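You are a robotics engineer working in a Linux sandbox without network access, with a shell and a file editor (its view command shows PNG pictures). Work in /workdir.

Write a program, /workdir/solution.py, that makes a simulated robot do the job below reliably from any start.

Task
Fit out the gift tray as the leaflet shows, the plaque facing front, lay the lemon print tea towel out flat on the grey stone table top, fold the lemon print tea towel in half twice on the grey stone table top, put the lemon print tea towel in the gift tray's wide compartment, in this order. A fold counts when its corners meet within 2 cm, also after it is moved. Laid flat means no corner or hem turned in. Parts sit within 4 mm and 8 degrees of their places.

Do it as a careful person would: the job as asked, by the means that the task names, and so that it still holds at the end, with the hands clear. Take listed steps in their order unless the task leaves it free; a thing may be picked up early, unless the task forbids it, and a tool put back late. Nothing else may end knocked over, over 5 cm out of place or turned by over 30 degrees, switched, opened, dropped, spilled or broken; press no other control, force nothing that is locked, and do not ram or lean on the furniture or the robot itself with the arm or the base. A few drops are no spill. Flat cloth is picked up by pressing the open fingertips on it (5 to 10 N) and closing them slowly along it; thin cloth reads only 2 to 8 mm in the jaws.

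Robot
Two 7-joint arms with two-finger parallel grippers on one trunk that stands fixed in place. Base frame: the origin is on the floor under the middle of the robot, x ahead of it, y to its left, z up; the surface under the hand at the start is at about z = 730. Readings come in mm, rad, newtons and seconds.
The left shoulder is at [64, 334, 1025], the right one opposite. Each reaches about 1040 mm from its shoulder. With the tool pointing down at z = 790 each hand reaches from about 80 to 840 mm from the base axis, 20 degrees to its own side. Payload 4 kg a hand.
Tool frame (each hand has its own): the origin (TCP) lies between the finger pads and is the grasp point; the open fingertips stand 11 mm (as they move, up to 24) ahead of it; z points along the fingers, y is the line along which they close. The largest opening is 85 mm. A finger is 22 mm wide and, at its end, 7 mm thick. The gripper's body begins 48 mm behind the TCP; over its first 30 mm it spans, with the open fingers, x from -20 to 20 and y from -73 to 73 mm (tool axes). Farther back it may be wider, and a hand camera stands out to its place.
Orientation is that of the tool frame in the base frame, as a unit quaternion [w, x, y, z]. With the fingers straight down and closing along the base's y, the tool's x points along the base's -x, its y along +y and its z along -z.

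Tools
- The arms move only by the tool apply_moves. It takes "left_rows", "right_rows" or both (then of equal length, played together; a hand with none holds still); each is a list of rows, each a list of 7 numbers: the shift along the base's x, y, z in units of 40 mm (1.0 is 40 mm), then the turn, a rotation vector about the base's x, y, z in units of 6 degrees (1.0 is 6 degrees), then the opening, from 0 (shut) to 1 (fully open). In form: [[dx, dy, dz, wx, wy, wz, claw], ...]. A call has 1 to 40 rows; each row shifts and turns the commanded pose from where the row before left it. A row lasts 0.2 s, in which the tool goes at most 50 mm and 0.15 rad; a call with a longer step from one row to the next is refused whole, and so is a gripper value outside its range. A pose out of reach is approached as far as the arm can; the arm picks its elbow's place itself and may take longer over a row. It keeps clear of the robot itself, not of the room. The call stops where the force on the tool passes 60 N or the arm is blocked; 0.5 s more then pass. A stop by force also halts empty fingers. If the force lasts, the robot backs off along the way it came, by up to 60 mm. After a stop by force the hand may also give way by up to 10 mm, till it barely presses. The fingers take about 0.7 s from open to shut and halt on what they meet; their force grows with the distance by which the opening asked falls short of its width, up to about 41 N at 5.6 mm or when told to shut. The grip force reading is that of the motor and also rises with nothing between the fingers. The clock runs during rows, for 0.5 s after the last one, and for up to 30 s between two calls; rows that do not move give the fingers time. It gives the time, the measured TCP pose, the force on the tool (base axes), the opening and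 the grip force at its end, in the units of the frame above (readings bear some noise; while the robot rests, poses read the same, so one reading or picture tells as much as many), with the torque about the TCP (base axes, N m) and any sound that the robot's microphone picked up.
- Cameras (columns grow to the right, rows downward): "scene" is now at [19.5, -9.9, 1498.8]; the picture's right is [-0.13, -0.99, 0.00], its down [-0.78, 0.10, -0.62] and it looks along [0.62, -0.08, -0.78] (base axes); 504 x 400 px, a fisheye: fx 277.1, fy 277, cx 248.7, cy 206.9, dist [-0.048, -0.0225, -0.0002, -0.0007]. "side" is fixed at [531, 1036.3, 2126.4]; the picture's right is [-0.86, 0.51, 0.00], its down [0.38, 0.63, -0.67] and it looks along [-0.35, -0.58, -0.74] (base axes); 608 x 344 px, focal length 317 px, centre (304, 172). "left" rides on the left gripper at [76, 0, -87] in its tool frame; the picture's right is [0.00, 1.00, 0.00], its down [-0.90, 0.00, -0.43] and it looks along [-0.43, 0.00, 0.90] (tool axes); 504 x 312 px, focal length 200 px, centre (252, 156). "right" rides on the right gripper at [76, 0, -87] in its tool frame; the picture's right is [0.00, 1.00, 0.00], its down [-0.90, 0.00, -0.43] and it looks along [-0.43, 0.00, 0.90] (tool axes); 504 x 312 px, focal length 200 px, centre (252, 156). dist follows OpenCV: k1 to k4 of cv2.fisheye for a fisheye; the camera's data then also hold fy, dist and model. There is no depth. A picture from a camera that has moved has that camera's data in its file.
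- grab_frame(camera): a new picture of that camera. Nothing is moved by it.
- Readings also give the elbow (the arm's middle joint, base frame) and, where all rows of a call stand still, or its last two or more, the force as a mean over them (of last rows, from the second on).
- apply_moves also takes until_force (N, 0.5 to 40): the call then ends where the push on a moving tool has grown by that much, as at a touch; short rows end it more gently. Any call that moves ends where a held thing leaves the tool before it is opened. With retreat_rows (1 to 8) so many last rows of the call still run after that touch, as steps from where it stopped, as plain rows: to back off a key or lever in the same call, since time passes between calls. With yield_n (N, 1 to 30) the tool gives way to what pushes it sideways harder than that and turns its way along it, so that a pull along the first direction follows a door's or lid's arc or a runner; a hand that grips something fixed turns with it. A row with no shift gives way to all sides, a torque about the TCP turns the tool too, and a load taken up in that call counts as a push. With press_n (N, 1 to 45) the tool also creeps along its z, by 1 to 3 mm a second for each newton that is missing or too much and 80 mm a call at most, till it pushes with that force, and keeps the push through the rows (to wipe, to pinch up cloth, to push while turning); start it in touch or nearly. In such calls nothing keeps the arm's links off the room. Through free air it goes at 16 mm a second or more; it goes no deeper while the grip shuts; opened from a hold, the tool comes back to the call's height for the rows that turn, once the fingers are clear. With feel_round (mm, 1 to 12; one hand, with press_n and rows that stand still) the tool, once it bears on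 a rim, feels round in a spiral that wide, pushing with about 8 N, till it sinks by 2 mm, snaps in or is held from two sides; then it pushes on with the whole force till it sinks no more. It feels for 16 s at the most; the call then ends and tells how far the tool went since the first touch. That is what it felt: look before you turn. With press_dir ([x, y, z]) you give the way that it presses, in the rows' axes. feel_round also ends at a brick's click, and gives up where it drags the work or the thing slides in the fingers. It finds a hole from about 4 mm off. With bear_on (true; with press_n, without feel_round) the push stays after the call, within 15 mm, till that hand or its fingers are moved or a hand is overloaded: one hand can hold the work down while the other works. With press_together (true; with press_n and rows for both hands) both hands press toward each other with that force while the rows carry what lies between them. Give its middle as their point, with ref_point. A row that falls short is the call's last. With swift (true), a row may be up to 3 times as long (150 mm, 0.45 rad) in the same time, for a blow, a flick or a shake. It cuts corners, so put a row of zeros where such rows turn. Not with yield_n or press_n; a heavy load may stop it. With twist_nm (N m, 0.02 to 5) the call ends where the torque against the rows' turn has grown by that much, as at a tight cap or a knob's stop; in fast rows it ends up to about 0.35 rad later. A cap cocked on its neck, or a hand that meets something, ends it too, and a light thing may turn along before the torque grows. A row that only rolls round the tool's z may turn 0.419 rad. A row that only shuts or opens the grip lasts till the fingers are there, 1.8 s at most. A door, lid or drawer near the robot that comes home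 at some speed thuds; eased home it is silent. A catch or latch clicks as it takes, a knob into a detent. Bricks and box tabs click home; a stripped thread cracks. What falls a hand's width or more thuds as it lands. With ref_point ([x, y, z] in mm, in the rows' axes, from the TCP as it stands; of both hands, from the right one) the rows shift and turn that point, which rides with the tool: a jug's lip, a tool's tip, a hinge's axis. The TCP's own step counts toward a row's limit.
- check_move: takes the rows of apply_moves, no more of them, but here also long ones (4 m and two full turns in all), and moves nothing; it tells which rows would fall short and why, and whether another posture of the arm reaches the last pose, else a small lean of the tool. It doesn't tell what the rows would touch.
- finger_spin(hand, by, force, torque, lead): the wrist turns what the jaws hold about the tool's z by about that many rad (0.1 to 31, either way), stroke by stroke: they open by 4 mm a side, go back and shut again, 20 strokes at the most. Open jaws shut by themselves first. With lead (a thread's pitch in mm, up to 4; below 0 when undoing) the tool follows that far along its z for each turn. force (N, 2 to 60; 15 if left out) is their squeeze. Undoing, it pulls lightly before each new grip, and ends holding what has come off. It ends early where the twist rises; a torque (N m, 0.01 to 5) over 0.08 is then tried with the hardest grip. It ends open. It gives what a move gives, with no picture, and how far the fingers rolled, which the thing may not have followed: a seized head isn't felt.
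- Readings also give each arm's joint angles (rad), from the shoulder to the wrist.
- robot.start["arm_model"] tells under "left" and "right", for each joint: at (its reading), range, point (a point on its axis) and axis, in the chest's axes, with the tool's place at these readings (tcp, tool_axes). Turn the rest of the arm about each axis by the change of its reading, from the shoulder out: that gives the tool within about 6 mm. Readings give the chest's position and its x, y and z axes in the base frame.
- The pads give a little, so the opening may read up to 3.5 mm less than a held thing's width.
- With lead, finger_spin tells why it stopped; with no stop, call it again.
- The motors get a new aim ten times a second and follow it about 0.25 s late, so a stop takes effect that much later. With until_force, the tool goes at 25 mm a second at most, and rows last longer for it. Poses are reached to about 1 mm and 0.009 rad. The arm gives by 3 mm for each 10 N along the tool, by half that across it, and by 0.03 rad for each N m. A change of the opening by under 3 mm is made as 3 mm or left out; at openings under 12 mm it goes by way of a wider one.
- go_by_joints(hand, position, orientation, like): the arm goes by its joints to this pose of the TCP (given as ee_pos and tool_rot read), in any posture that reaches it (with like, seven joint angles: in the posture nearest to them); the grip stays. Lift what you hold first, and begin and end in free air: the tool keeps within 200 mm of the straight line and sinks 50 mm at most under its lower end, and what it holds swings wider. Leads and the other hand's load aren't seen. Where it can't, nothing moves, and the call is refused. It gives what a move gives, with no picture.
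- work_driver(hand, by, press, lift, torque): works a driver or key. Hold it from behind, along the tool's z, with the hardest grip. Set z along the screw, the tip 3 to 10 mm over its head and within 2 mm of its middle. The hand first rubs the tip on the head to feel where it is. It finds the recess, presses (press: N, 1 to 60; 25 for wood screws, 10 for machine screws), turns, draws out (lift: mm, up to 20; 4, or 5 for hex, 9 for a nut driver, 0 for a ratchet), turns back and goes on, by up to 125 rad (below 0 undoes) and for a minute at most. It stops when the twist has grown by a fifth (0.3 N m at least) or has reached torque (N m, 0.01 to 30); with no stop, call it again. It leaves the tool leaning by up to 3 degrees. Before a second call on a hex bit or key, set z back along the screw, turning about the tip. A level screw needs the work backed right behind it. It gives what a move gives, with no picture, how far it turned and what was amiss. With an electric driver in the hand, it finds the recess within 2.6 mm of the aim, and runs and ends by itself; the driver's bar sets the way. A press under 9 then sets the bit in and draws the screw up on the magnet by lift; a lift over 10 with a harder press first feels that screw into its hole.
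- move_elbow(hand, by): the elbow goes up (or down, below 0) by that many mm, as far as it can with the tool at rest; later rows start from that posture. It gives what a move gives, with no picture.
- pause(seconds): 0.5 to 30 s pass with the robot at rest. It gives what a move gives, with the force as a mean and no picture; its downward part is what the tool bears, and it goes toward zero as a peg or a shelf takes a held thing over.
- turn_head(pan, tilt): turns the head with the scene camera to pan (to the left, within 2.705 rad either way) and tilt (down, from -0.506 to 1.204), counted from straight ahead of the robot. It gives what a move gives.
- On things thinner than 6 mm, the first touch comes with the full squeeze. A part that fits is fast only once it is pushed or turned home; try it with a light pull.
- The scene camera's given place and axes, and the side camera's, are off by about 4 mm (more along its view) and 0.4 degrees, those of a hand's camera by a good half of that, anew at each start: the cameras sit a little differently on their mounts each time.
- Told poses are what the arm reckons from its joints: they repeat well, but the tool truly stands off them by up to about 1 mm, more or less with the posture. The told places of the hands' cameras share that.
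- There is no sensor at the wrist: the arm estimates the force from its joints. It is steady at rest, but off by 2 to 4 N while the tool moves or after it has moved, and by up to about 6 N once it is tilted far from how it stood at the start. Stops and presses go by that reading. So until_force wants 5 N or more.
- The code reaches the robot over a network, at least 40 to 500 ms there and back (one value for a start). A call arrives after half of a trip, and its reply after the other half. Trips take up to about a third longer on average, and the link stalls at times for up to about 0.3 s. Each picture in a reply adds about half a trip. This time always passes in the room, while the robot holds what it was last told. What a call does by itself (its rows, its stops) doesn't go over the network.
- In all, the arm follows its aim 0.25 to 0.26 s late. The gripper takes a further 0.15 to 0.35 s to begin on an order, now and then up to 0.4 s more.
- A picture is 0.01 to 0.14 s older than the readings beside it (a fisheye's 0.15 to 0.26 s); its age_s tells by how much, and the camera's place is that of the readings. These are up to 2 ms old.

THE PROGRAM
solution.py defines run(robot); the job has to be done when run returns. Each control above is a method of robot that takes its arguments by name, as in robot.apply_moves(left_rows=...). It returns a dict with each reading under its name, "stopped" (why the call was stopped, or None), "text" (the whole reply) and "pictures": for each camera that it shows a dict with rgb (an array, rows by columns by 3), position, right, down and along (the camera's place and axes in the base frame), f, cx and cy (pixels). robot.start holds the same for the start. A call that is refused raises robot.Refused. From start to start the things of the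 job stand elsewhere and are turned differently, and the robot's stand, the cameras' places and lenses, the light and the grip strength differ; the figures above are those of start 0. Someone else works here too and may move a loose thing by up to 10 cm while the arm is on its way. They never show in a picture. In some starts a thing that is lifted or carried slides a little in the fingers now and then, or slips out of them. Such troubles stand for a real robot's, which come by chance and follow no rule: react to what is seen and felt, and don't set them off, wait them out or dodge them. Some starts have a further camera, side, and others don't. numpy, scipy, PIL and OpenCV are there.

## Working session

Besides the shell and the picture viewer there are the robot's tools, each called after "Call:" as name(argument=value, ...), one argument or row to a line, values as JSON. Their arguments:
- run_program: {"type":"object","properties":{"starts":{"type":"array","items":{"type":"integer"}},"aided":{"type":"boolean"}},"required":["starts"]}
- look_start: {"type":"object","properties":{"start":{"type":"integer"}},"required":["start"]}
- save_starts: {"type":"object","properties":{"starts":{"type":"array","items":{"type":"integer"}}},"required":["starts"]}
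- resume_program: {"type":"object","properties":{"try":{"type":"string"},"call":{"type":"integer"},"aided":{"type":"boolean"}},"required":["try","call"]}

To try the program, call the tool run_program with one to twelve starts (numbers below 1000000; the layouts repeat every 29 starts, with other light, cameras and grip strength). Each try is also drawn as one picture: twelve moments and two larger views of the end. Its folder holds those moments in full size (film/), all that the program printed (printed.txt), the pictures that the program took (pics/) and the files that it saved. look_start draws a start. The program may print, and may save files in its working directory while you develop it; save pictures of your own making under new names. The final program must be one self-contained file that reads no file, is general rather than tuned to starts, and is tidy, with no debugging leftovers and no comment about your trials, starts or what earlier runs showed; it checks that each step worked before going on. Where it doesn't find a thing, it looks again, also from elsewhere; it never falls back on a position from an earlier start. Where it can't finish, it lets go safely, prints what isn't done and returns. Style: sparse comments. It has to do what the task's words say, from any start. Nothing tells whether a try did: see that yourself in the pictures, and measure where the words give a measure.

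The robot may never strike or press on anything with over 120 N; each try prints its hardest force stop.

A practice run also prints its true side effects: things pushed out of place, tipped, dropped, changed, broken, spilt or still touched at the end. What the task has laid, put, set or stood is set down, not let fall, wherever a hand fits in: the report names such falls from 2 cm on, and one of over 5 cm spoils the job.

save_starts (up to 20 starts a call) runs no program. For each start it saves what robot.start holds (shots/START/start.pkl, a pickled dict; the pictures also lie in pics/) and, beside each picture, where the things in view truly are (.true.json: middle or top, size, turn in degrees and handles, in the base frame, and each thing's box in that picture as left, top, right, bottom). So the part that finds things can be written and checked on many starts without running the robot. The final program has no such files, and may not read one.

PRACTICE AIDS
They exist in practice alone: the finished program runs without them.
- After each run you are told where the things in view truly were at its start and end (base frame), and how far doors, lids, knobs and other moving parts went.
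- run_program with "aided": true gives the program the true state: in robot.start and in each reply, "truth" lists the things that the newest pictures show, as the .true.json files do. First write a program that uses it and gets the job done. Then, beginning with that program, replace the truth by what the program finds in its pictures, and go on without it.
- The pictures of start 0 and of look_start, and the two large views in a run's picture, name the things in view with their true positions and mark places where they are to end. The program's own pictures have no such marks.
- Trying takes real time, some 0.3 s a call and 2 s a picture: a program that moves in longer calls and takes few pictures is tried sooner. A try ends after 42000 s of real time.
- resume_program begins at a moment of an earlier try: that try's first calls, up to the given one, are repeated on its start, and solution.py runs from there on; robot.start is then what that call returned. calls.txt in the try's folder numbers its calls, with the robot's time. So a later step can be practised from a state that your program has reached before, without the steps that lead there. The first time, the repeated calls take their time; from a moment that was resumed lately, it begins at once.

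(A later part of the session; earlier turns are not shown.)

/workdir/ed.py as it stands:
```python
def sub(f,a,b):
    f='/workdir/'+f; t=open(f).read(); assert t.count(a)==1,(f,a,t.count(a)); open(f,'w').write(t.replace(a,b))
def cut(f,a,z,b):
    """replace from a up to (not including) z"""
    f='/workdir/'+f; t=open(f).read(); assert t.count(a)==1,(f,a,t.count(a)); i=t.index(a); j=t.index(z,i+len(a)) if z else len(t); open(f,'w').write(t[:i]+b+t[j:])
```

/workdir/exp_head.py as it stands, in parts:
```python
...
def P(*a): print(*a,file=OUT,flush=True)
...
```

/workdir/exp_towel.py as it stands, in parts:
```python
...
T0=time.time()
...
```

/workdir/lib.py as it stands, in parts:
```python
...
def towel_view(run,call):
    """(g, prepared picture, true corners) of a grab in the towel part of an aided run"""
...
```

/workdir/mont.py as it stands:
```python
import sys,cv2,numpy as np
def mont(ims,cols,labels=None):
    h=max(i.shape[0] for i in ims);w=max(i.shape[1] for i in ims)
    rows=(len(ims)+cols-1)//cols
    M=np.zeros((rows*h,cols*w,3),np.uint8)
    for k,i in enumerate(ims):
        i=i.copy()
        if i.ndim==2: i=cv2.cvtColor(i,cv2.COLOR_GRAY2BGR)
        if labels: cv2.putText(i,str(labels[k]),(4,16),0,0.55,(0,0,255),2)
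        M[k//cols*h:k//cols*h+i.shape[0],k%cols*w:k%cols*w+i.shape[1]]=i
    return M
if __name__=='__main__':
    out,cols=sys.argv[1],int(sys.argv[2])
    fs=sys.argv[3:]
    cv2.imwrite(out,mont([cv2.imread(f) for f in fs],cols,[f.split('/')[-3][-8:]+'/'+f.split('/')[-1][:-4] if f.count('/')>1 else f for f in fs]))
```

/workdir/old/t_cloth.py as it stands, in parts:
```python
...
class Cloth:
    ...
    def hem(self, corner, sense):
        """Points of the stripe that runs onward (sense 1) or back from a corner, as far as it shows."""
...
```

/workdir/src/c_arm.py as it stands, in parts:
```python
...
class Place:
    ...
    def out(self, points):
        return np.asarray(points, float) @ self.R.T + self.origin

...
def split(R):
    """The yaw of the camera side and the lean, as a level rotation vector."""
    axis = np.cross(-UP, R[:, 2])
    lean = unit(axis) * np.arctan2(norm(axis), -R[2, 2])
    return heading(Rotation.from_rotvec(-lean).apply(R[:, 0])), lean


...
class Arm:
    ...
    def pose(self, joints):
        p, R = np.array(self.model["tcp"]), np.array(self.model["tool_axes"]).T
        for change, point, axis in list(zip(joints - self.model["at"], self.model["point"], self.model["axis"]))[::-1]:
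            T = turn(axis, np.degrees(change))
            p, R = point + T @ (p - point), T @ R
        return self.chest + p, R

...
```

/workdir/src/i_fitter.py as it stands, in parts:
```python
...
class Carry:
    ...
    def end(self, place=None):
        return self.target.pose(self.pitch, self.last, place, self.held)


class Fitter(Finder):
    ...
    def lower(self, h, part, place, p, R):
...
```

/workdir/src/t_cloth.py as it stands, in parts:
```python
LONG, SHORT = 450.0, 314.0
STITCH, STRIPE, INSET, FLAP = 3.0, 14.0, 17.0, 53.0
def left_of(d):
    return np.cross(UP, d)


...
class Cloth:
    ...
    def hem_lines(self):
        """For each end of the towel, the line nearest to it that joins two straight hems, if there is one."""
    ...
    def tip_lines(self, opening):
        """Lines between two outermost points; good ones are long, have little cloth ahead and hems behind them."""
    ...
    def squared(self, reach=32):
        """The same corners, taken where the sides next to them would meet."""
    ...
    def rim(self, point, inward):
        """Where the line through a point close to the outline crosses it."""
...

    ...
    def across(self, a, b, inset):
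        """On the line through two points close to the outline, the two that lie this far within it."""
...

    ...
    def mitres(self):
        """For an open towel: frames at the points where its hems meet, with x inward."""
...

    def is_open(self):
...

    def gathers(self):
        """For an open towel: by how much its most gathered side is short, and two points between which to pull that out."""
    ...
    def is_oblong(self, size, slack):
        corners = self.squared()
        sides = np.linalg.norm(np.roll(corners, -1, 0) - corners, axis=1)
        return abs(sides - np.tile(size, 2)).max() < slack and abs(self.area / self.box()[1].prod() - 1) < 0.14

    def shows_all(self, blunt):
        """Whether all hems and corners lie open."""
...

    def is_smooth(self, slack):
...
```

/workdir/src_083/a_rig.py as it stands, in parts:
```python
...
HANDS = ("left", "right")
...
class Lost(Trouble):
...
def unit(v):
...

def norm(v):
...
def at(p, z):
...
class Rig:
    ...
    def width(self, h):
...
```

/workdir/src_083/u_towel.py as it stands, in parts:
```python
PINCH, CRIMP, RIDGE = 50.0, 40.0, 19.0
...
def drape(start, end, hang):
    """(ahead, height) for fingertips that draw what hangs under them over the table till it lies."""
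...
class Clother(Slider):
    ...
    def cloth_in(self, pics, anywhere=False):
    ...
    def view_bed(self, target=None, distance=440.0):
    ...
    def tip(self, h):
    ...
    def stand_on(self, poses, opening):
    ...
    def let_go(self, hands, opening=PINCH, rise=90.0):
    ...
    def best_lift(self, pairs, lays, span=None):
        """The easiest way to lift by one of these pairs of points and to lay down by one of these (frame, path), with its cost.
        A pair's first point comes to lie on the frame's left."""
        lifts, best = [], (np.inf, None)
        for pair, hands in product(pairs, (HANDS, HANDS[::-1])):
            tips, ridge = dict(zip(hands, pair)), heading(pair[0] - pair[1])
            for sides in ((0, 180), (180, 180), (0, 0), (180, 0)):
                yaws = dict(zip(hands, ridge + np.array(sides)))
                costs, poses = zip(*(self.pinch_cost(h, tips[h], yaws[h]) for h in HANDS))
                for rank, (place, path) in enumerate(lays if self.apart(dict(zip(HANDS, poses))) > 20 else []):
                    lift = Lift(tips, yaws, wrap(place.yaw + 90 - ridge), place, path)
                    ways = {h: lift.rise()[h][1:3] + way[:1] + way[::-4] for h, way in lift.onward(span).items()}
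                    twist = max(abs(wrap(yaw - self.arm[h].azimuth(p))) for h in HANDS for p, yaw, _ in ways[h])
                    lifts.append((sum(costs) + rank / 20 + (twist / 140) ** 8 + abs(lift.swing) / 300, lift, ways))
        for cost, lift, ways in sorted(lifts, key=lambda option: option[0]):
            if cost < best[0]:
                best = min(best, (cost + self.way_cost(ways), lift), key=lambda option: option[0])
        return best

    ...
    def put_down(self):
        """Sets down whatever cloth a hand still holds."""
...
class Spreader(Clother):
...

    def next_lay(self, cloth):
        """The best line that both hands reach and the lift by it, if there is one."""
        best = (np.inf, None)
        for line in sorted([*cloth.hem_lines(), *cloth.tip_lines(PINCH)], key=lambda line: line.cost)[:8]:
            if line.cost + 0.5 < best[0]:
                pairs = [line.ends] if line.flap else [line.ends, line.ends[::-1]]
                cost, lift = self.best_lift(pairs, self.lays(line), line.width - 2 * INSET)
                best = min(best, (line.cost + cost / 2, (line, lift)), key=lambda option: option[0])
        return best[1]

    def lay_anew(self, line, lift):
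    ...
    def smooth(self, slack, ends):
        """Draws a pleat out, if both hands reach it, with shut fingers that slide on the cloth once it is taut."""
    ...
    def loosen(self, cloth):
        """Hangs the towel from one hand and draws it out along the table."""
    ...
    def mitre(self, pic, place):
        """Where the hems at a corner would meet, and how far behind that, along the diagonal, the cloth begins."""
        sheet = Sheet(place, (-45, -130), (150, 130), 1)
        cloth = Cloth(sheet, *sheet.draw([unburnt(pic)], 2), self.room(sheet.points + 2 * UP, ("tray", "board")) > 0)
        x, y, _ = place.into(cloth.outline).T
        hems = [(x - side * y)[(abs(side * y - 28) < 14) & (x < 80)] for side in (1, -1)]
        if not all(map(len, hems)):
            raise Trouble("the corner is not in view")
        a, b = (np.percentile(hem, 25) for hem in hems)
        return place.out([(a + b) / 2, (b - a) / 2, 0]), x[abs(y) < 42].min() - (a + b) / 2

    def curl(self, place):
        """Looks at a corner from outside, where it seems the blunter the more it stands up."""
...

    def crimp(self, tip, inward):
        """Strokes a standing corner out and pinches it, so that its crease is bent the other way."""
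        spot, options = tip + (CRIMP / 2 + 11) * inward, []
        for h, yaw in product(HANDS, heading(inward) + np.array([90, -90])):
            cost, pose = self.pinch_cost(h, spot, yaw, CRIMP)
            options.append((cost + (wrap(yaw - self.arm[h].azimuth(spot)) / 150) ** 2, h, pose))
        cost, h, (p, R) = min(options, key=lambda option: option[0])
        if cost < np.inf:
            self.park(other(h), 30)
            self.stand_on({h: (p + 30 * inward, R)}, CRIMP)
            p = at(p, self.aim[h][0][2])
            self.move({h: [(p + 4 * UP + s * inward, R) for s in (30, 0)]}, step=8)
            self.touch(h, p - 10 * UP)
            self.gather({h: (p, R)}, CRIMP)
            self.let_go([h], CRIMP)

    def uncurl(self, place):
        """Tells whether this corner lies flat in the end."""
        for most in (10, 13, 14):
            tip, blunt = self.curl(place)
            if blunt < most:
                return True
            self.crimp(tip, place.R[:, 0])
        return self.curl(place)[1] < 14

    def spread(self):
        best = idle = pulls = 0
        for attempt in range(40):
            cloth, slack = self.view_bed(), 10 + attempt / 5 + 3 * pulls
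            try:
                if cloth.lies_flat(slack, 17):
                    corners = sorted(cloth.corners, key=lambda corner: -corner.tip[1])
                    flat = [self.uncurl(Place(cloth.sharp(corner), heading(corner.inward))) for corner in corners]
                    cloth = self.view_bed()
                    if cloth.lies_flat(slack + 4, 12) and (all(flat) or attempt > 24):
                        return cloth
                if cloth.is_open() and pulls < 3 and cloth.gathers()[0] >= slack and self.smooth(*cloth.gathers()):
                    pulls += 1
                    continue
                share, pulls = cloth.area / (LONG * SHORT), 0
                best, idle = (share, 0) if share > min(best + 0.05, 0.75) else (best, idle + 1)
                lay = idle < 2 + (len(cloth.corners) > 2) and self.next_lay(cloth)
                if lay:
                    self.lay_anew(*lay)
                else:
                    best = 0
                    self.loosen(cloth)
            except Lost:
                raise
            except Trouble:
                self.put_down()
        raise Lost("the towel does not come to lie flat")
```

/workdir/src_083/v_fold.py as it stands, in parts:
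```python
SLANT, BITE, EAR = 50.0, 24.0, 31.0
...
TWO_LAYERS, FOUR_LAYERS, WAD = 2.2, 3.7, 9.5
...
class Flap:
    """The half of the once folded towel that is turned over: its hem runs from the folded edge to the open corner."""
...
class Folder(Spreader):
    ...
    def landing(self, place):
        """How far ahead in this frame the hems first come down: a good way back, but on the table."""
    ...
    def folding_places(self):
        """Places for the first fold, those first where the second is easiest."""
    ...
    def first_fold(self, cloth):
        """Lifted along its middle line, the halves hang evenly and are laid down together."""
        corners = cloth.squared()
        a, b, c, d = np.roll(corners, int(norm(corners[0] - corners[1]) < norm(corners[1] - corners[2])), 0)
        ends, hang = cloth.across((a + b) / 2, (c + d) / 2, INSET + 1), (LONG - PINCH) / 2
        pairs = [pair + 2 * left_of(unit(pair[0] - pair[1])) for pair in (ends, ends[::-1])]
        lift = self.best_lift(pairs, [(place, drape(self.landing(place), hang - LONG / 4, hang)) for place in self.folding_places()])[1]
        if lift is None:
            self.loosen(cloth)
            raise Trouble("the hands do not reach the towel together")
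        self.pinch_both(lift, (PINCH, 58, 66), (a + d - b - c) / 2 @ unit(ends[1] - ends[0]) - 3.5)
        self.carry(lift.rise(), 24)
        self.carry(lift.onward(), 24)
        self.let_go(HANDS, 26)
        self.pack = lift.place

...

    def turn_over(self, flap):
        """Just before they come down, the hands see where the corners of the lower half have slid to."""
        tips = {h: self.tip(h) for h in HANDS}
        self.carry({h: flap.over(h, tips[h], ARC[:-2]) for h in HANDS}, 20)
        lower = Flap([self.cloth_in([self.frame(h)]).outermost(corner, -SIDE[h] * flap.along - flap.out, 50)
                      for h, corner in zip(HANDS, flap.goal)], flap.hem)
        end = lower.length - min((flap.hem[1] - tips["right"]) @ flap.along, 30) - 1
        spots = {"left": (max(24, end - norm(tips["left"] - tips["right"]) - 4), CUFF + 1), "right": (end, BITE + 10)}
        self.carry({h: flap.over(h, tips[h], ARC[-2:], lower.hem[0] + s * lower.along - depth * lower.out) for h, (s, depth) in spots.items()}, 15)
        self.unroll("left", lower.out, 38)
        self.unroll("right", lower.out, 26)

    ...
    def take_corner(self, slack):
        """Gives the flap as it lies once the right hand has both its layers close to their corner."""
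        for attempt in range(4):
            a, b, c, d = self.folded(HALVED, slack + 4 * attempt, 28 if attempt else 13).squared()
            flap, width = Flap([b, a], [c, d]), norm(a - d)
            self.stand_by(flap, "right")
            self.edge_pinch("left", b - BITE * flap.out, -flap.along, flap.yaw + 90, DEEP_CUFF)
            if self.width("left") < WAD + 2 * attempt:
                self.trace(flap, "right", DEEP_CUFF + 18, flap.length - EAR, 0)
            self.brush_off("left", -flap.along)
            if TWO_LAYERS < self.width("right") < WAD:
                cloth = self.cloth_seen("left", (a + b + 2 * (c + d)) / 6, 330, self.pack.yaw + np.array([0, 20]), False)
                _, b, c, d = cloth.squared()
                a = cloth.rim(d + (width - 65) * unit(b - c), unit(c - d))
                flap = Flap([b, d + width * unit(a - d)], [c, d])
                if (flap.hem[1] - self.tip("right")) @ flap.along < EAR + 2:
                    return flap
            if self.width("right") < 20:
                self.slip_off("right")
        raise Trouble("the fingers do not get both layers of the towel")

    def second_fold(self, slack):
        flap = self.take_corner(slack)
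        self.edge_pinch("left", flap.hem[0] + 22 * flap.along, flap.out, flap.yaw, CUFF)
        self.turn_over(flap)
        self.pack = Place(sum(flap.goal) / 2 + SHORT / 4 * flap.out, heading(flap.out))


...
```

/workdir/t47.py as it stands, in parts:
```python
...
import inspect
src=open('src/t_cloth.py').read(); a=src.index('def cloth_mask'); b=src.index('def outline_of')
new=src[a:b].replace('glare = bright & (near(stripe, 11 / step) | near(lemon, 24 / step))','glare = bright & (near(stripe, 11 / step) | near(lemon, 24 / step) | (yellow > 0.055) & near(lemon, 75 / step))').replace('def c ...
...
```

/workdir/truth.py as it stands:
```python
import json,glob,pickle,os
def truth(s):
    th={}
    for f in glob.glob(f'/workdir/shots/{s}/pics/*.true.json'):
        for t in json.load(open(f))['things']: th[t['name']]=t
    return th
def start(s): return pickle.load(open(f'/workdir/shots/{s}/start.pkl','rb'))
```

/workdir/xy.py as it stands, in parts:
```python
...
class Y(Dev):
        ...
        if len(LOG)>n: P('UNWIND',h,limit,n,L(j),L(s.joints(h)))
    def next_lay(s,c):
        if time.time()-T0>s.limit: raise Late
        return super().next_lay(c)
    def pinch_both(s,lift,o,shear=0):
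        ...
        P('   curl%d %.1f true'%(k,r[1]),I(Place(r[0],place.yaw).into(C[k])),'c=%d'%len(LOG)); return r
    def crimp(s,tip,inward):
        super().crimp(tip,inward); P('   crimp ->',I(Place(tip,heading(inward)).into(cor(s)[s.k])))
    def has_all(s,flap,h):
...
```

View /workdir/v/b.png

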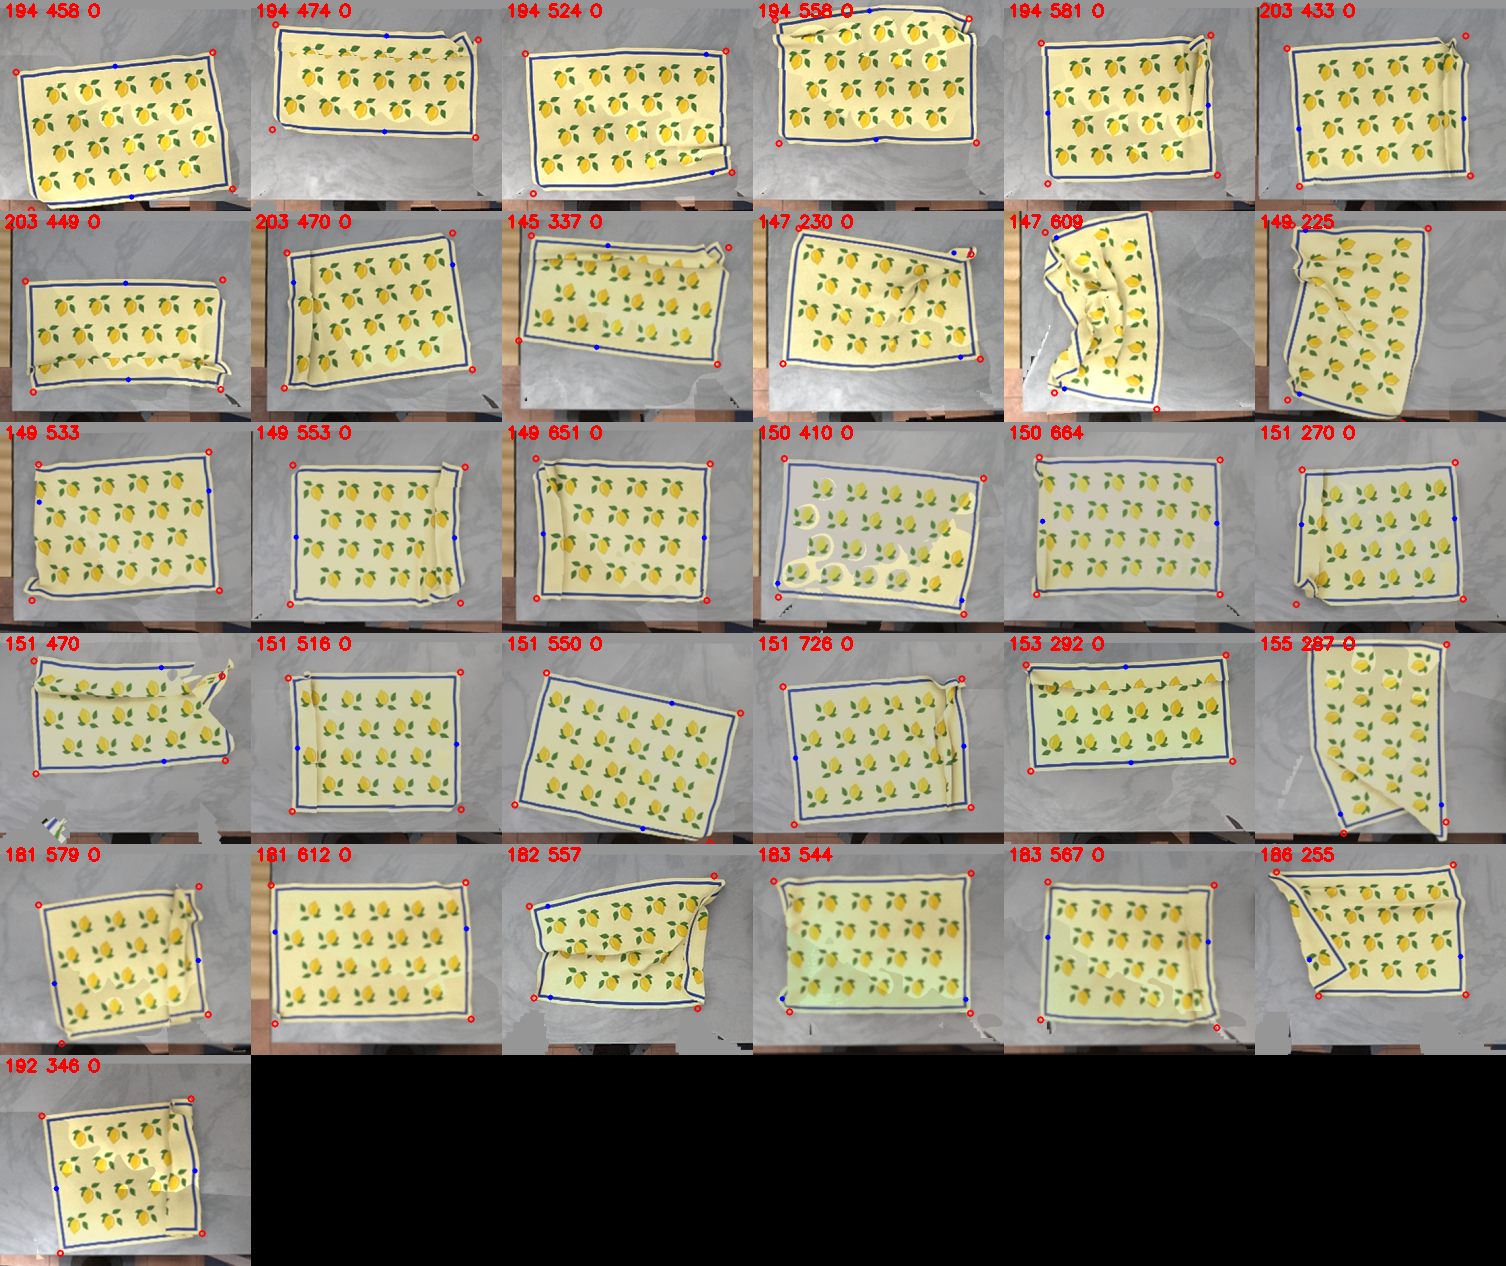

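```bash
cd /workdir && cat > t77.py <<'E'
from lib import *
import re
ims=[];labs=[]
for f in sorted(glob.glob('runs/0[78]*_start*/out.txt')):
    run=f.split('/')[1]
    if int(run[:3]) in range(75,82): continue
    T=open(f).read()
    if 'traced' not in T: continue
    L=pickle.load(open(f'runs/{run}/log.pkl','rb'))
    for m in re.finditer(r'\nS\d+l a=[\d.]+ n=\d.* c=(\d+)',T):
        c=int(m[1]); g,pic,C=towel_view(run,c); cl=g.cloth_in([pic]); g.aim={h:g.pose(h) for h in HANDS}; tip=at(g.tip('right'),733)
        k=max(i for i in range(c) if L[i][1].get('press_n')==8); w=[L[i][2]['left_gripper_width'] for i in (k,k+1)]
        _,b,cc,d=cl.squared(); out=unit(b-cc); 
        # flap frame: hem from b (fold) to a
        fl=Flap([b,d+(b-cc)],[cc,d]); out,al=fl.out,fl.along
        near2=C[np.argsort(np.linalg.norm(C-tip,axis=1))[:2]]; near2=near2[np.argsort(near2[:,2])]
        ms=[round((cl.rim(tip+30*out-s*al,-out)-tip)@out) for s in (35,50,70)]
        f2=re.search(r'FOLD2 (\S+) .*gap (\d+)|X f2',T[m.end():])
        print(run[:3],run[-3:],c,'w',w,'meas',ms,'true out',np.round((near2-tip)@out).astype(int),'along',np.round((near2-tip)@al).astype(int),f2 and f2.groups())
E
python3 t77.py
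```

```text
Traceback (most recent call last):
  File "/workdir/t77.py", line 12, in <module>
    k=max(i for i in range(c) if L[i][1].get('press_n')==8); w=[L[i][2]['left_gripper_width'] for i in (k,k+1)]
                                                                ~~~~~~~^^^^^^^^^^^^^^^^^^^^^^
KeyError: 'left_gripper_width'
```

```bash
cd /workdir && sed -i "s/w=\[L\[i\]\[2\]\['left_gripper_width'\] for i in (k,k+1)\]/w=[e[2]['left_gripper_width'] for e in L[k:k+5] if 'left_gripper_width' in e[2]][:2]/" t77.py && python3 t77.py
```

```text
070 145 708 w [4.8, 4.8] meas [33, 33, 32] true out [22 21] along [27 23] None
070 147 311 w [11.2, 10.9] meas [28, 25, 22] true out [15 25] along [39 40] None
070 147 705 w [4.1, 4.1] meas [26, 23, 21] true out [12 20] along [27 23] None
070 150 508 w [6.6, 6.6] meas [32, 30, 29] true out [18 22] along [24 23] None
070 151 655 w [7.7, 7.0] meas [35, 32, 30] true out [19 22] along [24 21] None
070 151 821 w [3.8, 3.8] meas [35, 33, 32] true out [22 24] along [21 16] None
070 152 312 w [4.9, 4.0] meas [35, 33, 31] true out [24 23] along [16 16] None
070 153 361 w [6.5, 5.2] meas [33, 31, 28] true out [21 22] along [18 18] None
070 155 355 w [12.9, 12.5] meas [27, 26, 23] true out [ 9 21] along [43 36] None
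071 152 29 w [4.0, 3.6] meas [29, 30, 30] true out [14 14] along [43 36] ('[231,161,235,168]', '38')
074 181 430 w [7.8, 7.8] meas [33, 32, 31] true out [19 18] along [18 20] ('[229,160,229,160]', '30')
074 182 620 w [8.3, 8.3] meas [29, 28, 27] true out [14 18] along [23 21] ('[231,159,227,160]', '25')
074 183 416 w [7.2, 6.8] meas [32, 30, 30] true out [20 22] along [17 18] ('[232,162,225,159]', '28')
074 183 630 w [4.0, 4.0] meas [30, 30, 28] true out [18 18] along [24 25] ('[232,161,227,162]', '29')
074 185 291 w [6.5, 6.5] meas [34, 32, 30] true out [22 23] along [24 22] ('[229,156,221,161]', '12')
074 186 324 w [3.9, 3.9] meas [32, 33, 34] true out [19 21] along [19 21] ('[229,159,227,163]', '32')
074 186 556 w [5.7, 5.1] meas [37, 37, 36] true out [24 23] along [ 3 14] ('[232,152,224,148]', '29')
074 187 342 w [6.7, 6.3] meas [32, 34, 33] true out [21 20] along [19 22] ('[231,161,223,163]', '19')
074 188 353 w [5.3, 5.0] meas [39, 38, 36] true out [23 26] along [16 10] ('[230,160,221,159]', '9')
074 190 329 w [5.9, 5.3] meas [39, 36, 34] true out [20 25] along [19  6] ('[228,160,225,163]', '11')
074 191 347 w [4.1, 4.1] meas [27, 25, 25] true out [18 18] along [21 21] ('[230,159,227,161]', '13')
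074 192 412 w [7.0, 6.3] meas [33, 30, 29] true out [17 23] along [18  5] ('[229,163,231,163]', '13')
074 192 584 w [5.5, 5.5] meas [31, 30, 29] true out [20 22] along [20 22] ('[230,158,220,160]', '17')
082 193 355 w [6.7, 3.2] meas [38, 36, 36] true out [18 26] along [36 19] ('[234,147,259,149]', '52')
082 194 358 w [3.6, 3.6] meas [33, 37, 35] true out [22 21] along [35 14] (None, None)
082 196 372 w [4.4, 4.4] meas [41, 41, 37] true out [22 25] along [18 15] ('[230,158,224,162]', '13')
082 201 490 w [3.5, 3.2] meas [38, 38, 36] true out [24 26] along [18  7] ('[234,144,230,167]', '10')
082 204 396 w [3.6, 3.6] meas [9, 9, 10] true out [-1 -1] along [21 19] ('[233,165,224,176]', '44')
```

```bash
cd /workdir && ext(){ sed -n '/^SLANT, BITE/,/^class Packer/p' $1; }; diff <(ext runs/074_start181/solution.py) <(ext runs/082_start193/solution.py) | cut -c1-220
```

```text
51c51,55
<     def folding_places(self, behind):
---
>     def landing(self, place):
>         """How far ahead in this frame the hems first come down: a good way back, but on the table."""
>         return max(-LONG / 4 - 80, 14 - self.table.into(place.out([[0, -SHORT / 2, 0], [0, SHORT / 2, 0]]))[:, 0].min())
> 
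>     def folding_places(self):
57,59c61,64
<             return turning + threading + self.pinch_cost("left", flap.hem[0] - BITE * flap.out, flap.yaw + 90)[0]
<         places = [Place([x, y, self.floor()], 13) for x in (420, 440, 460) for y in (-35, -10, -60, 15, -80, -100)]
<         return sorted((place for place in places if self.has_room(place, behind, LONG / 2 + 60, SHORT - 30)), key=strain)[:4]
---
>             pinching = self.pinch_cost("left", flap.hem[0] - BITE * flap.out, flap.yaw + 90)[0]
>             return turning + threading + pinching + max(self.landing(place) + LONG / 4 + 55, 0) / 40
>         places = [Place([x, y, self.floor()], 13) for x in (420, 440, 460, 480) for y in (-35, -10, -60, 15, -80, -100)]
>         return sorted((place for place in places if self.has_room(place, -self.landing(place), LONG / 2 + 70, SHORT - 30)), key=strain)[:4]
65c70
<         ends, start, hang = cloth.across((a + b) / 2, (c + d) / 2, INSET + 1), -LONG / 4 - 80, (LONG - PINCH) / 2
---
>         ends, hang = cloth.across((a + b) / 2, (c + d) / 2, INSET + 1), (LONG - PINCH) / 2
67c72
<         lift = self.best_lift(pairs, [(place, drape(start, hang - LONG / 4, hang)) for place in self.folding_places(-start)])[1]
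---
>         lift = self.best_lift(pairs, [(place, drape(self.landing(place), hang - LONG / 4, hang)) for place in self.folding_places()])[1]
107a113,120
> 
>     def has_all(self, flap, h):
>         """Whether bare table shows under a slanted hand when it lifts the hems a little."""
>         p, under = self.aim[h][0], Place(at(self.tip(h), self.floor()), heading(flap.out))
>         self.go(h, p + 24 * UP, step=8)
>         colour, seen = Sheet(under, (0, -14), (18, 14), 1.5).draw([self.frame(h)], 2)
>         self.go(h, p, step=8)
>         return (seen & (abs(tints(colour, 1)[1]) > 0.15)).sum() <= 0.4 * seen.sum()
```

```bash
cd /workdir && python3 - <<'E'
from ed import *
U='src/u_towel.py'; V='src/v_fold.py'
sub('src/t_cloth.py',"        return abs(sides - np.tile(size, 2)).max() < slack and","        return abs(sides + 4 - np.tile(size, 2)).max() < slack + 4 and")
sub(U,"(twist / 140) ** 8 + abs(lift.swing) / 300, lift, ways))","(twist / 140) ** 8 + 20 * (twist > 150) + abs(lift.swing) / 300, lift, ways))")
cut(U,"    def next_lay(self, cloth):","                best = min(best, (line.cost",'''    def next_lay(self, cloth, flip):
        """The best line that both hands reach and the lift by it, if there is one."""
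        best = (np.inf, None)
        for line in sorted([*cloth.hem_lines(), *cloth.tip_lines(PINCH)], key=lambda line: line.cost)[:8]:
            if flip:
                line.flip()
            if line.cost + 0.5 < best[0]:
                cost, lift = self.best_lift(line.pairs, self.lays(line), line.width - 2 * INSET)
''')
sub(U,"[(abs(side * y - 28) < 14) & (x < 80)]","[(abs(side * y - 36) < 22) & (x < 95)]")
sub(U,"            self.stand_on({h: (p + 30 * inward, R)}, CRIMP)","            self.stand_on({h: (p + stroke * inward, R)}, CRIMP)")
sub(U,"for s in (30, 0)]}, step=8)","for s in (stroke, 0)]}, step=8)")
sub(U,"    def crimp(self, tip, inward):","    def crimp(self, tip, inward, stroke):")
sub(U,"            self.let_go([h], CRIMP)\n","            self.let_go([h], CRIMP)\n            self.crimped.append(tip)\n")
cut(U,"    def uncurl(self, place):",None,'''    def uncurl(self, place):
        """Tells whether this corner lies flat in the end. One that curls under only gets worse by crimping."""
        last = np.inf
        for most in (10, 13, 14, 14):
            tip, blunt = self.curl(place)
            if blunt < most or blunt > last + 2:
                break
            self.crimp(tip, place.R[:, 0], max(2 * blunt + 5, 35))
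            last = blunt
        return blunt < most

    def spread(self):
        """Where a corner stays turned in, the towel is laid on its other face, so that the fingers get at that corner."""
        best = idle = pulls = stale = flips = 0
        for attempt in range(40):
            cloth, slack, self.crimped = self.view_bed(), 10 + attempt / 5 + 3 * pulls, []
            try:
                if cloth.is_smooth(slack) and (cloth.shows_all(17) or flips):
                    flat = all(map(self.uncurl, sorted(cloth.mitres(), key=lambda place: -place.origin[1])))
                    cloth, stale = self.view_bed(), stale if flat else 2
                    if cloth.is_smooth(slack + 4) and cloth.shows_all(12) and (flat or attempt > 30):
                        return cloth
                if cloth.is_open() and pulls < 3 and not cloth.is_smooth(slack) and self.smooth(*cloth.gathers()):
                    pulls += 1
                    continue
                share, pulls = cloth.area / (LONG * SHORT), 0
                best, idle = (share, 0) if share > min(best + 0.05, 0.72) else (best, idle + 1)
                flip = share > 0.72 and stale == 2
                stale, flips = (stale + 1) % 3 * (share > 0.72), flips + flip
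                lay = idle < 1 + (share > 0.31) + (len(cloth.corners) > 2) and self.next_lay(cloth, flip)
                if lay:
                    self.lay_anew(*lay)
                else:
                    best = 0
                    self.loosen(cloth)
            except Lost:
                raise
            except Trouble:
                self.put_down()
        raise Lost("the towel does not come to lie flat")
''')
cut(V,'''        """Lifted along its middle line, the halves''','''        if lift is None:''','''        """Lifted along its middle line, the halves hang evenly and are laid down together; a crimped corner is safer in the lower."""
        corners = cloth.squared()
        a, b, c, d = np.roll(corners, int(norm(corners[0] - corners[1]) < norm(corners[1] - corners[2])), 0)
        ends, hang = cloth.across((a + b) / 2, (c + d) / 2, INSET + 1), (LONG - PINCH) / 2
        pairs = [pair + 2 * left_of(unit(pair[0] - pair[1])) for pair in (ends, ends[::-1])]
        safer = [pair for pair in pairs if all((tip - cloth.middle) @ left_of(pair[1] - pair[0]) > 0 for tip in self.crimped)]
        lays = [(place, drape(self.landing(place), hang - LONG / 4, hang)) for place in self.folding_places()]
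        lift = self.best_lift(safer, lays)[1] or self.best_lift(pairs, lays)[1]
''')
sub(V,'''            if self.width("left") < WAD + 2 * attempt:''','''            if FOUR_LAYERS * (attempt < 2) < self.width("left") < WAD + 2 * attempt:''')
sub(V,'''                a = cloth.rim(d + (width - 65) * unit(b - c), unit(c - d))
                flap = Flap([b, d + width * unit(a - d)], [c, d])
                if (flap.hem[1] - self.tip("right")) @ flap.along < EAR + 2:
                    return flap
''','''                sides = [unit(cloth.rim(d + (width - clear) * unit(b - c), unit(c - d)) - d) for clear in (65, 90)]
                flap, tip = Flap([b, d + width * max(sides, key=lambda side: side @ (d - c))], [c, d]), self.tip("right")
                if (flap.hem[1] - tip) @ flap.along < EAR + 3:
                    return flap, (cloth.rim(tip + 30 * flap.out - 50 * flap.along, -flap.out) - tip) @ flap.out
''')
sub(V,'''        """Gives the flap as it lies once the right hand has both its layers close to their corner."""''','''        """Gives the flap as it lies once the right hand has both its layers close to their corner, and how deep it has them."""''')
sub(V,"        flap = self.take_corner(slack)\n","        flap, bite = self.take_corner(slack)\n")
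sub(V,"        self.turn_over(flap)\n","        self.turn_over(flap, np.clip(10 + 0.75 * bite, 12, 37))\n")
sub(V,"    def turn_over(self, flap):","    def turn_over(self, flap, bite):")
sub(V,'"right": (end, BITE + 10)}','"right": (end, bite)}')
sub('xy.py',"    def next_lay(s,c):\n        if time.time()-T0>s.limit: raise Late\n        return super().next_lay(c)","    def next_lay(s,c,f):\n        if time.time()-T0>s.limit: raise Late\n        if f: P('   FLIP')\n        return super().next_lay(c,f)")
sub('xy.py',"    def crimp(s,tip,inward):\n        super().crimp(tip,inward);","    def crimp(s,tip,inward,k):\n        super().crimp(tip,inward,k);")
E
grep -n "sharp(\|lies_flat(" src/*.py; ./tw.sh 082 196 201 202 204 193
```

```text
src/h_parts.py:54:    def lies_flat(self, place):
src/i_fitter.py:36:            held = [-10 * np.tanh(9 * R[2, 0]), 0, 20] - 4 * R[2] if self.part.lies_flat(place) else AHEAD * UP
src/i_fitter.py:142:        way = -UP if part.lies_flat(place) else R[:, 2]
src/i_fitter.py:146:        if part.lies_flat(place):
== 196  slid board seen [2.7,1.5,0.4] 442 -1 F 5 |S1 0.32 n=0 0.3| f69 216 -90|S2 0.53 n=2 0.51| f0 230 -90| PD the towel slips out of the fingers|S3 0.41 n=0 0.4| f0 322 -90|S4 0.68 n=1 0.68| f0 356 0|S5 0.85 n=2 0.84| f56 416 -180|S6 0.77 n=4 [231,442,231,450] [4,4,3,6] 0.76| smooth 77 220|S7 0.99 n=4 [288,449,281,442] [2,4,4,3] 0.96| smooth 28 300|S8 1.01 n=4 [307,446,306,437] [2,4,4,5] 0.99| curl3 4.4 true [2,-6,1] c=320| curl0 3.9 true [2,-3,1] c=327| curl2 2.4 true [2,-2,1] c=330| curl1 2.8 true [1,1,1] c=333|S9 1.01 n=4 [309,446,304,437] [2,3,3,5] 0.99| shear -3|S10 0.52 n=2 0.52|FOLD1 [230,320,226,322] 0.99 [1,10] [0,0] gap [10,11] c=357| traced c=369 [[-117,-162,29],[-120,-159,28],[-119,150,2],[-114,141,1]] [[46,-134,8],[-101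,-137,9]] 4.0 3.6|S11l a=0.51 n=1 0.5 85.3 3.6| unroll c=380 [[-103,110,42],[-109,112,40],[-111,155,2],[-108,148,1]] [[90,90,9],[-90,111,11]] 2.3 3.1| unroll c=383 [[-103,111,42],[-109,112,40],[-110,156,2],[-108,148,1]] [[93,139,52],[-91,111,11]] 38.0 3.1|S12 0.26 n=1 0.27|FOLD2 [230,158,224,162] 0.98 [7,11] gap 13 c=394| slid tray seen [0.3,-0.1,0.3] 413 8 F 6 |S13 0.26 n=1 0.27|FOLD2 [229,159,224,163] 0.97 [7,11] gap 11 c=419| traced c=433 14 [[-106,66,24],[-109,70,25],[-108,73,26],[-110,67,14]] [[-79,55,10],[84,63,6]] 4.8 4.8| has_all True 4.8 c=435|TRAY 1.00 [227,137,205,166] [10,1] gap 13 [[-117,-99,14],[-123,-102,12],[-128,-101,7],[-119,-103,7]] 45 c=447|STOWED| slid tray seen [0.9,-0.5,0.1] 408 -7 F 3 | slid board seen [3.3,2.7,0] 442 1 F 4 |DONE|END gap 12 [[-117,-99,14],[-121,-104,12],[-126,-102,8],[-118,-104,7]]|
== 201  slid board seen [0.9,8.7,-0.4] 424 6 F 3 |S1 0.33 n=0 0.3| f0 232 90|S2 0.48 n=1 0.47| f0 271 90|S3 0.40 n=1 0.4| f0 274 -90|S4 0.67 n=2 0.65| f0 411 0|S5 0.87 n=2 0.85| f56 416 180|S6 0.77 n=4 [232,456,236,444] [5,3,4,5] 0.76| smooth 77 215|S7 0.99 n=4 [292,454,286,445] [2,2,3,4] 0.97| smooth 24 298|S8 1.02 n=4 [310,451,308,443] [3,3,4,1] 0.99| curl2 4.9 true [2,0,6] c=359| curl1 2.8 true [2,1,1] c=362| curl3 1.3 true [1,0,1] c=365| curl0 3.3 true [0,2,5] c=369|S9 1.02 n=4 [308,453,305,444] [3,3,4,1] 0.99| shear 8|S10 0.51 n=1 0.49|FOLD1 [213,318,221,324] 0.96 [99,7] [0,0] gap [11,27] c=391|X f2 the corners of the fold do not meet|S11 0.51 n=1 0.49| f56 289 -90|S12 0.86 n=4 [282,391,310,377] [6,-4,2,2] hem=0.98 0.84| smooth 67 363|S13 1.00 n=4 [299,435,312,448] [2,-1,2,1] hem=0.99 0.98| smooth 14 417|S14 1.01 n=4 [300,453,312,443] [2,3,4,1] 1.0| curl2 3.1 true [2,2,4] c=436| curl1 2.9 true [3,3,1] c=439| curl0 4.1 true [1,4,4] c=446| curl3 2.3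 true [2,1,1] c=449|S15 1.01 n=4 [300,452,308,445] [3,3,5,1] 1.0| shear 10|S16 0.52 n=2 0.5|FOLD1 [223,317,228,324] 0.97 [-7,7] [0,0] gap [8,37] c=475| traced c=487 [[-116,149,3],[-116,142,1],[-102,-162,32],[-113,-159,31]] [[46,-134,8],[-95,-135,11]] 3.2 2.9|S17l a=0.51 n=1 0.5 84.8 2.9| unroll c=498 [[-110,145,3],[-111,140,1],[-97,104,48],[-107,106,43]] [[86,92,10],[-90,106,12]] 3.2 2.4| unroll c=501 [[-117,143,3],[-115,137,1],[-97,104,48],[-107,106,43]] [[85,140,52],[-90,106,12]] 38.1 2.4|S18 0.26 n=1 0.26|FOLD2 [234,144,230,167] 0.95 [4,4] gap 10 c=509|X stow the corners of the fold do not meet|S19 0.26 n=1 0.26| f0 199 90|S20 0.46 n=1 0.45|FAILED Late()|
== 202  slid board seen [-5.6,2.9,0.8] 431 0 F 5 | slid board seen [-6.5,3.6,0.9] 216 -1 F 4 |S1 0.31 n=0 0.3| f0 195 -90|S2 0.62 n=1 0.62| f0 307 -90|S3 0.73 n=2 0.72| f0 380 -180|S4 0.83 n=1 0.82| f55 382 -180|S5 0.67 n=2 0.66| f0 375 0|S6 0.73 n=1 0.72| loosen|S7 0.35 n=0 0.34| f0 232 -90|S8 0.64 n=1 0.63| f55 266 -90| PD the arms do not get through with the towel: out of reach|UNWIND 1.6 414 [3.1,-1.1,1.6,1.2,1.1,1.7,1.4] [0,0.2,0,1.5,-0,1.4,0]|S9 0.68 n=2 0.68| f56 276 -90| PD the arms do not get through with the towel: out of reach|UNWIND 0 449 [-2.1,-1.2,-0.9,1.9,-1,2.1,-3.1] [0,0.2,-0,1.5,-0,1.4,0]|S10 0.89 n=2 0.88| f55 275 90| PD the arms do not get through with the towel: out of reach|UNWIND 1.6 481 [-2.2,-1,-1.9,1.5,-1,1.4,-2.7] [0,0.2,0,1.5,0,1.4,-0]|S11 0.22 n=0 0.22| f0 275 -90|S12 0.36 n=0 0.36| loosen|S13 0.31 n=0 0.29|FAILED Late()|
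== 204  slid board seen [-2,3.9,0.2] 406 -17 F 4 |S1 0.35 n=0 0.34| f0 213 90|S2 0.67 n=2 0.65| f56 347 -180|S3 0.77 n=4 [234,444,237,440] [5,3,4,4] 0.75| smooth 74 218|S4 0.97 n=4 [283,446,276,443] [2,3,3,1] 0.95| smooth 36 297|S5 0.99 n=4 [295,438,301,445] [2,3,3,2] 0.98| curl2 5.7 true [9,2,1] c=346| curl1 3.0 true [1,0,1] c=349| curl3 4.6 true [5,0,1] c=352| curl0 3.5 true [4,-4,1] c=357|S6 0.99 n=4 [292,438,300,448] [1,3,3,4] 0.98| shear -3|S7 0.53 n=2 0.52|FOLD1 [229,319,229,320] 0.98 [0,8] [0,0] gap [13,14] c=380| traced c=393 [[-112,155,2],[-110,145,1],[-124,-127,5],[-122,-128,8]] [[44,-129,8],[-103,-130,8]] 3.6 2.5|S8l a=0.46 n=1 0.48 85.0 2.5| unroll c=404 [[-100,169,2],[-99,160,1],[-111,115,7],[-109,115,17]] [[88,98,5],[-90,115,13]] 1.4 2.5| unroll c=407 [[-96,169,2],[-97,161,1],[-111,115,6],[-110,116,16]] [[89,143,52],[-91,115,12]] 37.4 2.5|S9 0.28 n=0 0.27|FOLD2 [233,165,224,176] 0.95 [50,1] gap 44 c=417|X stow the corners of the fold do not meet|S10 0.28 n=0 0.27| f0 209 -90|S11 0.29 n=1 0.28| f0 182 90|S12 0.25 n=0 0.25| loosen|S13 0.36 n=0 0.35| f0 333 0|S14 0.58 n=1 0.56| f0 390 0|S15 0.64 n=2 0.62| f84 385 -180|S16 0.48 n=3 0.47| f0 307 90|S17 0.48 n=1 0.48| loosen|S18 0.38 n=0 0.37|FAILED Late()|
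== 193  slid board seen [1.9,-5.4,0] 443 -10 F 3 |S1 0.28 n=1 0.26| f0 202 90|S2 0.47 n=2 0.47| f0 269 90|S3 0.77 n=2 0.77| f56 386 -180|S4 0.77 n=4 [447,231,434,250] [1,3,4,5] 0.77| smooth 78 214|S5 0.98 n=4 [277,443,300,450] [2,3,2,0] 0.96| smooth 33 282|S6 1.01 n=4 [304,443,305,445] [3,2,3,3] 1.0| curl3 5.4 true [4,2,1] c=295|UNWIND right 1.6 296 [2.1,-0.3,2.5,1.5,0.2,1.4,-0.2] [0.1,0.2,0,1.5,-0,1.4,0]| curl0 2.7 true [2,0,1] c=311| curl2 2.9 true [0,1,1] c=315| curl1 2.8 true [0,3,7] c=319|S7 1.01 n=4 [307,444,305,446] [3,1,3,1] 1.0| shear -9|S8 0.51 n=2 0.51|FOLD1 [228,319,223,319] 0.98 [0,7] [0,-1] gap [9,11] c=340| traced c=352 [[-115,150,1],[-118,152,6],[-120,-157,30],[-138,-149,17]] [[45,-133,7],[-101,-133,8]] 3.2 2.9|S9l a=0.48 n=1 0.51 85.1 2.9| unroll c=363 [[-105,184,2],[-106,177,13],[-134,123,38],[-154,119,31]] [[45,87,13],[-116,124,11]] 7.7 2.9| unroll c=366 [[-106,184,4],[-109,179,9],[-134,123,38],[-154,118,31]] [[52,136,53],[-116,124,11]] 38.4 2.9|S10 0.28 n=1 0.27|FOLD2 [234,147,259,149] 0.90 [8,1] gap 52 c=376|X stow the corners of the fold do not meet|S11 0.27 n=1 0.27| f0 194 -90|S12 0.27 n=1 0.28| f0 218 90|S13 0.25 n=0 0.24| loosen|S14 0.37 n=2 0.36| f0 354 0|S15 0.45 n=3 0.45| f0 408 0|S16 0.59 n=3 0.59| f0 263 90|S17 0.50 n=2 0.51|FAILED Late()|
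```

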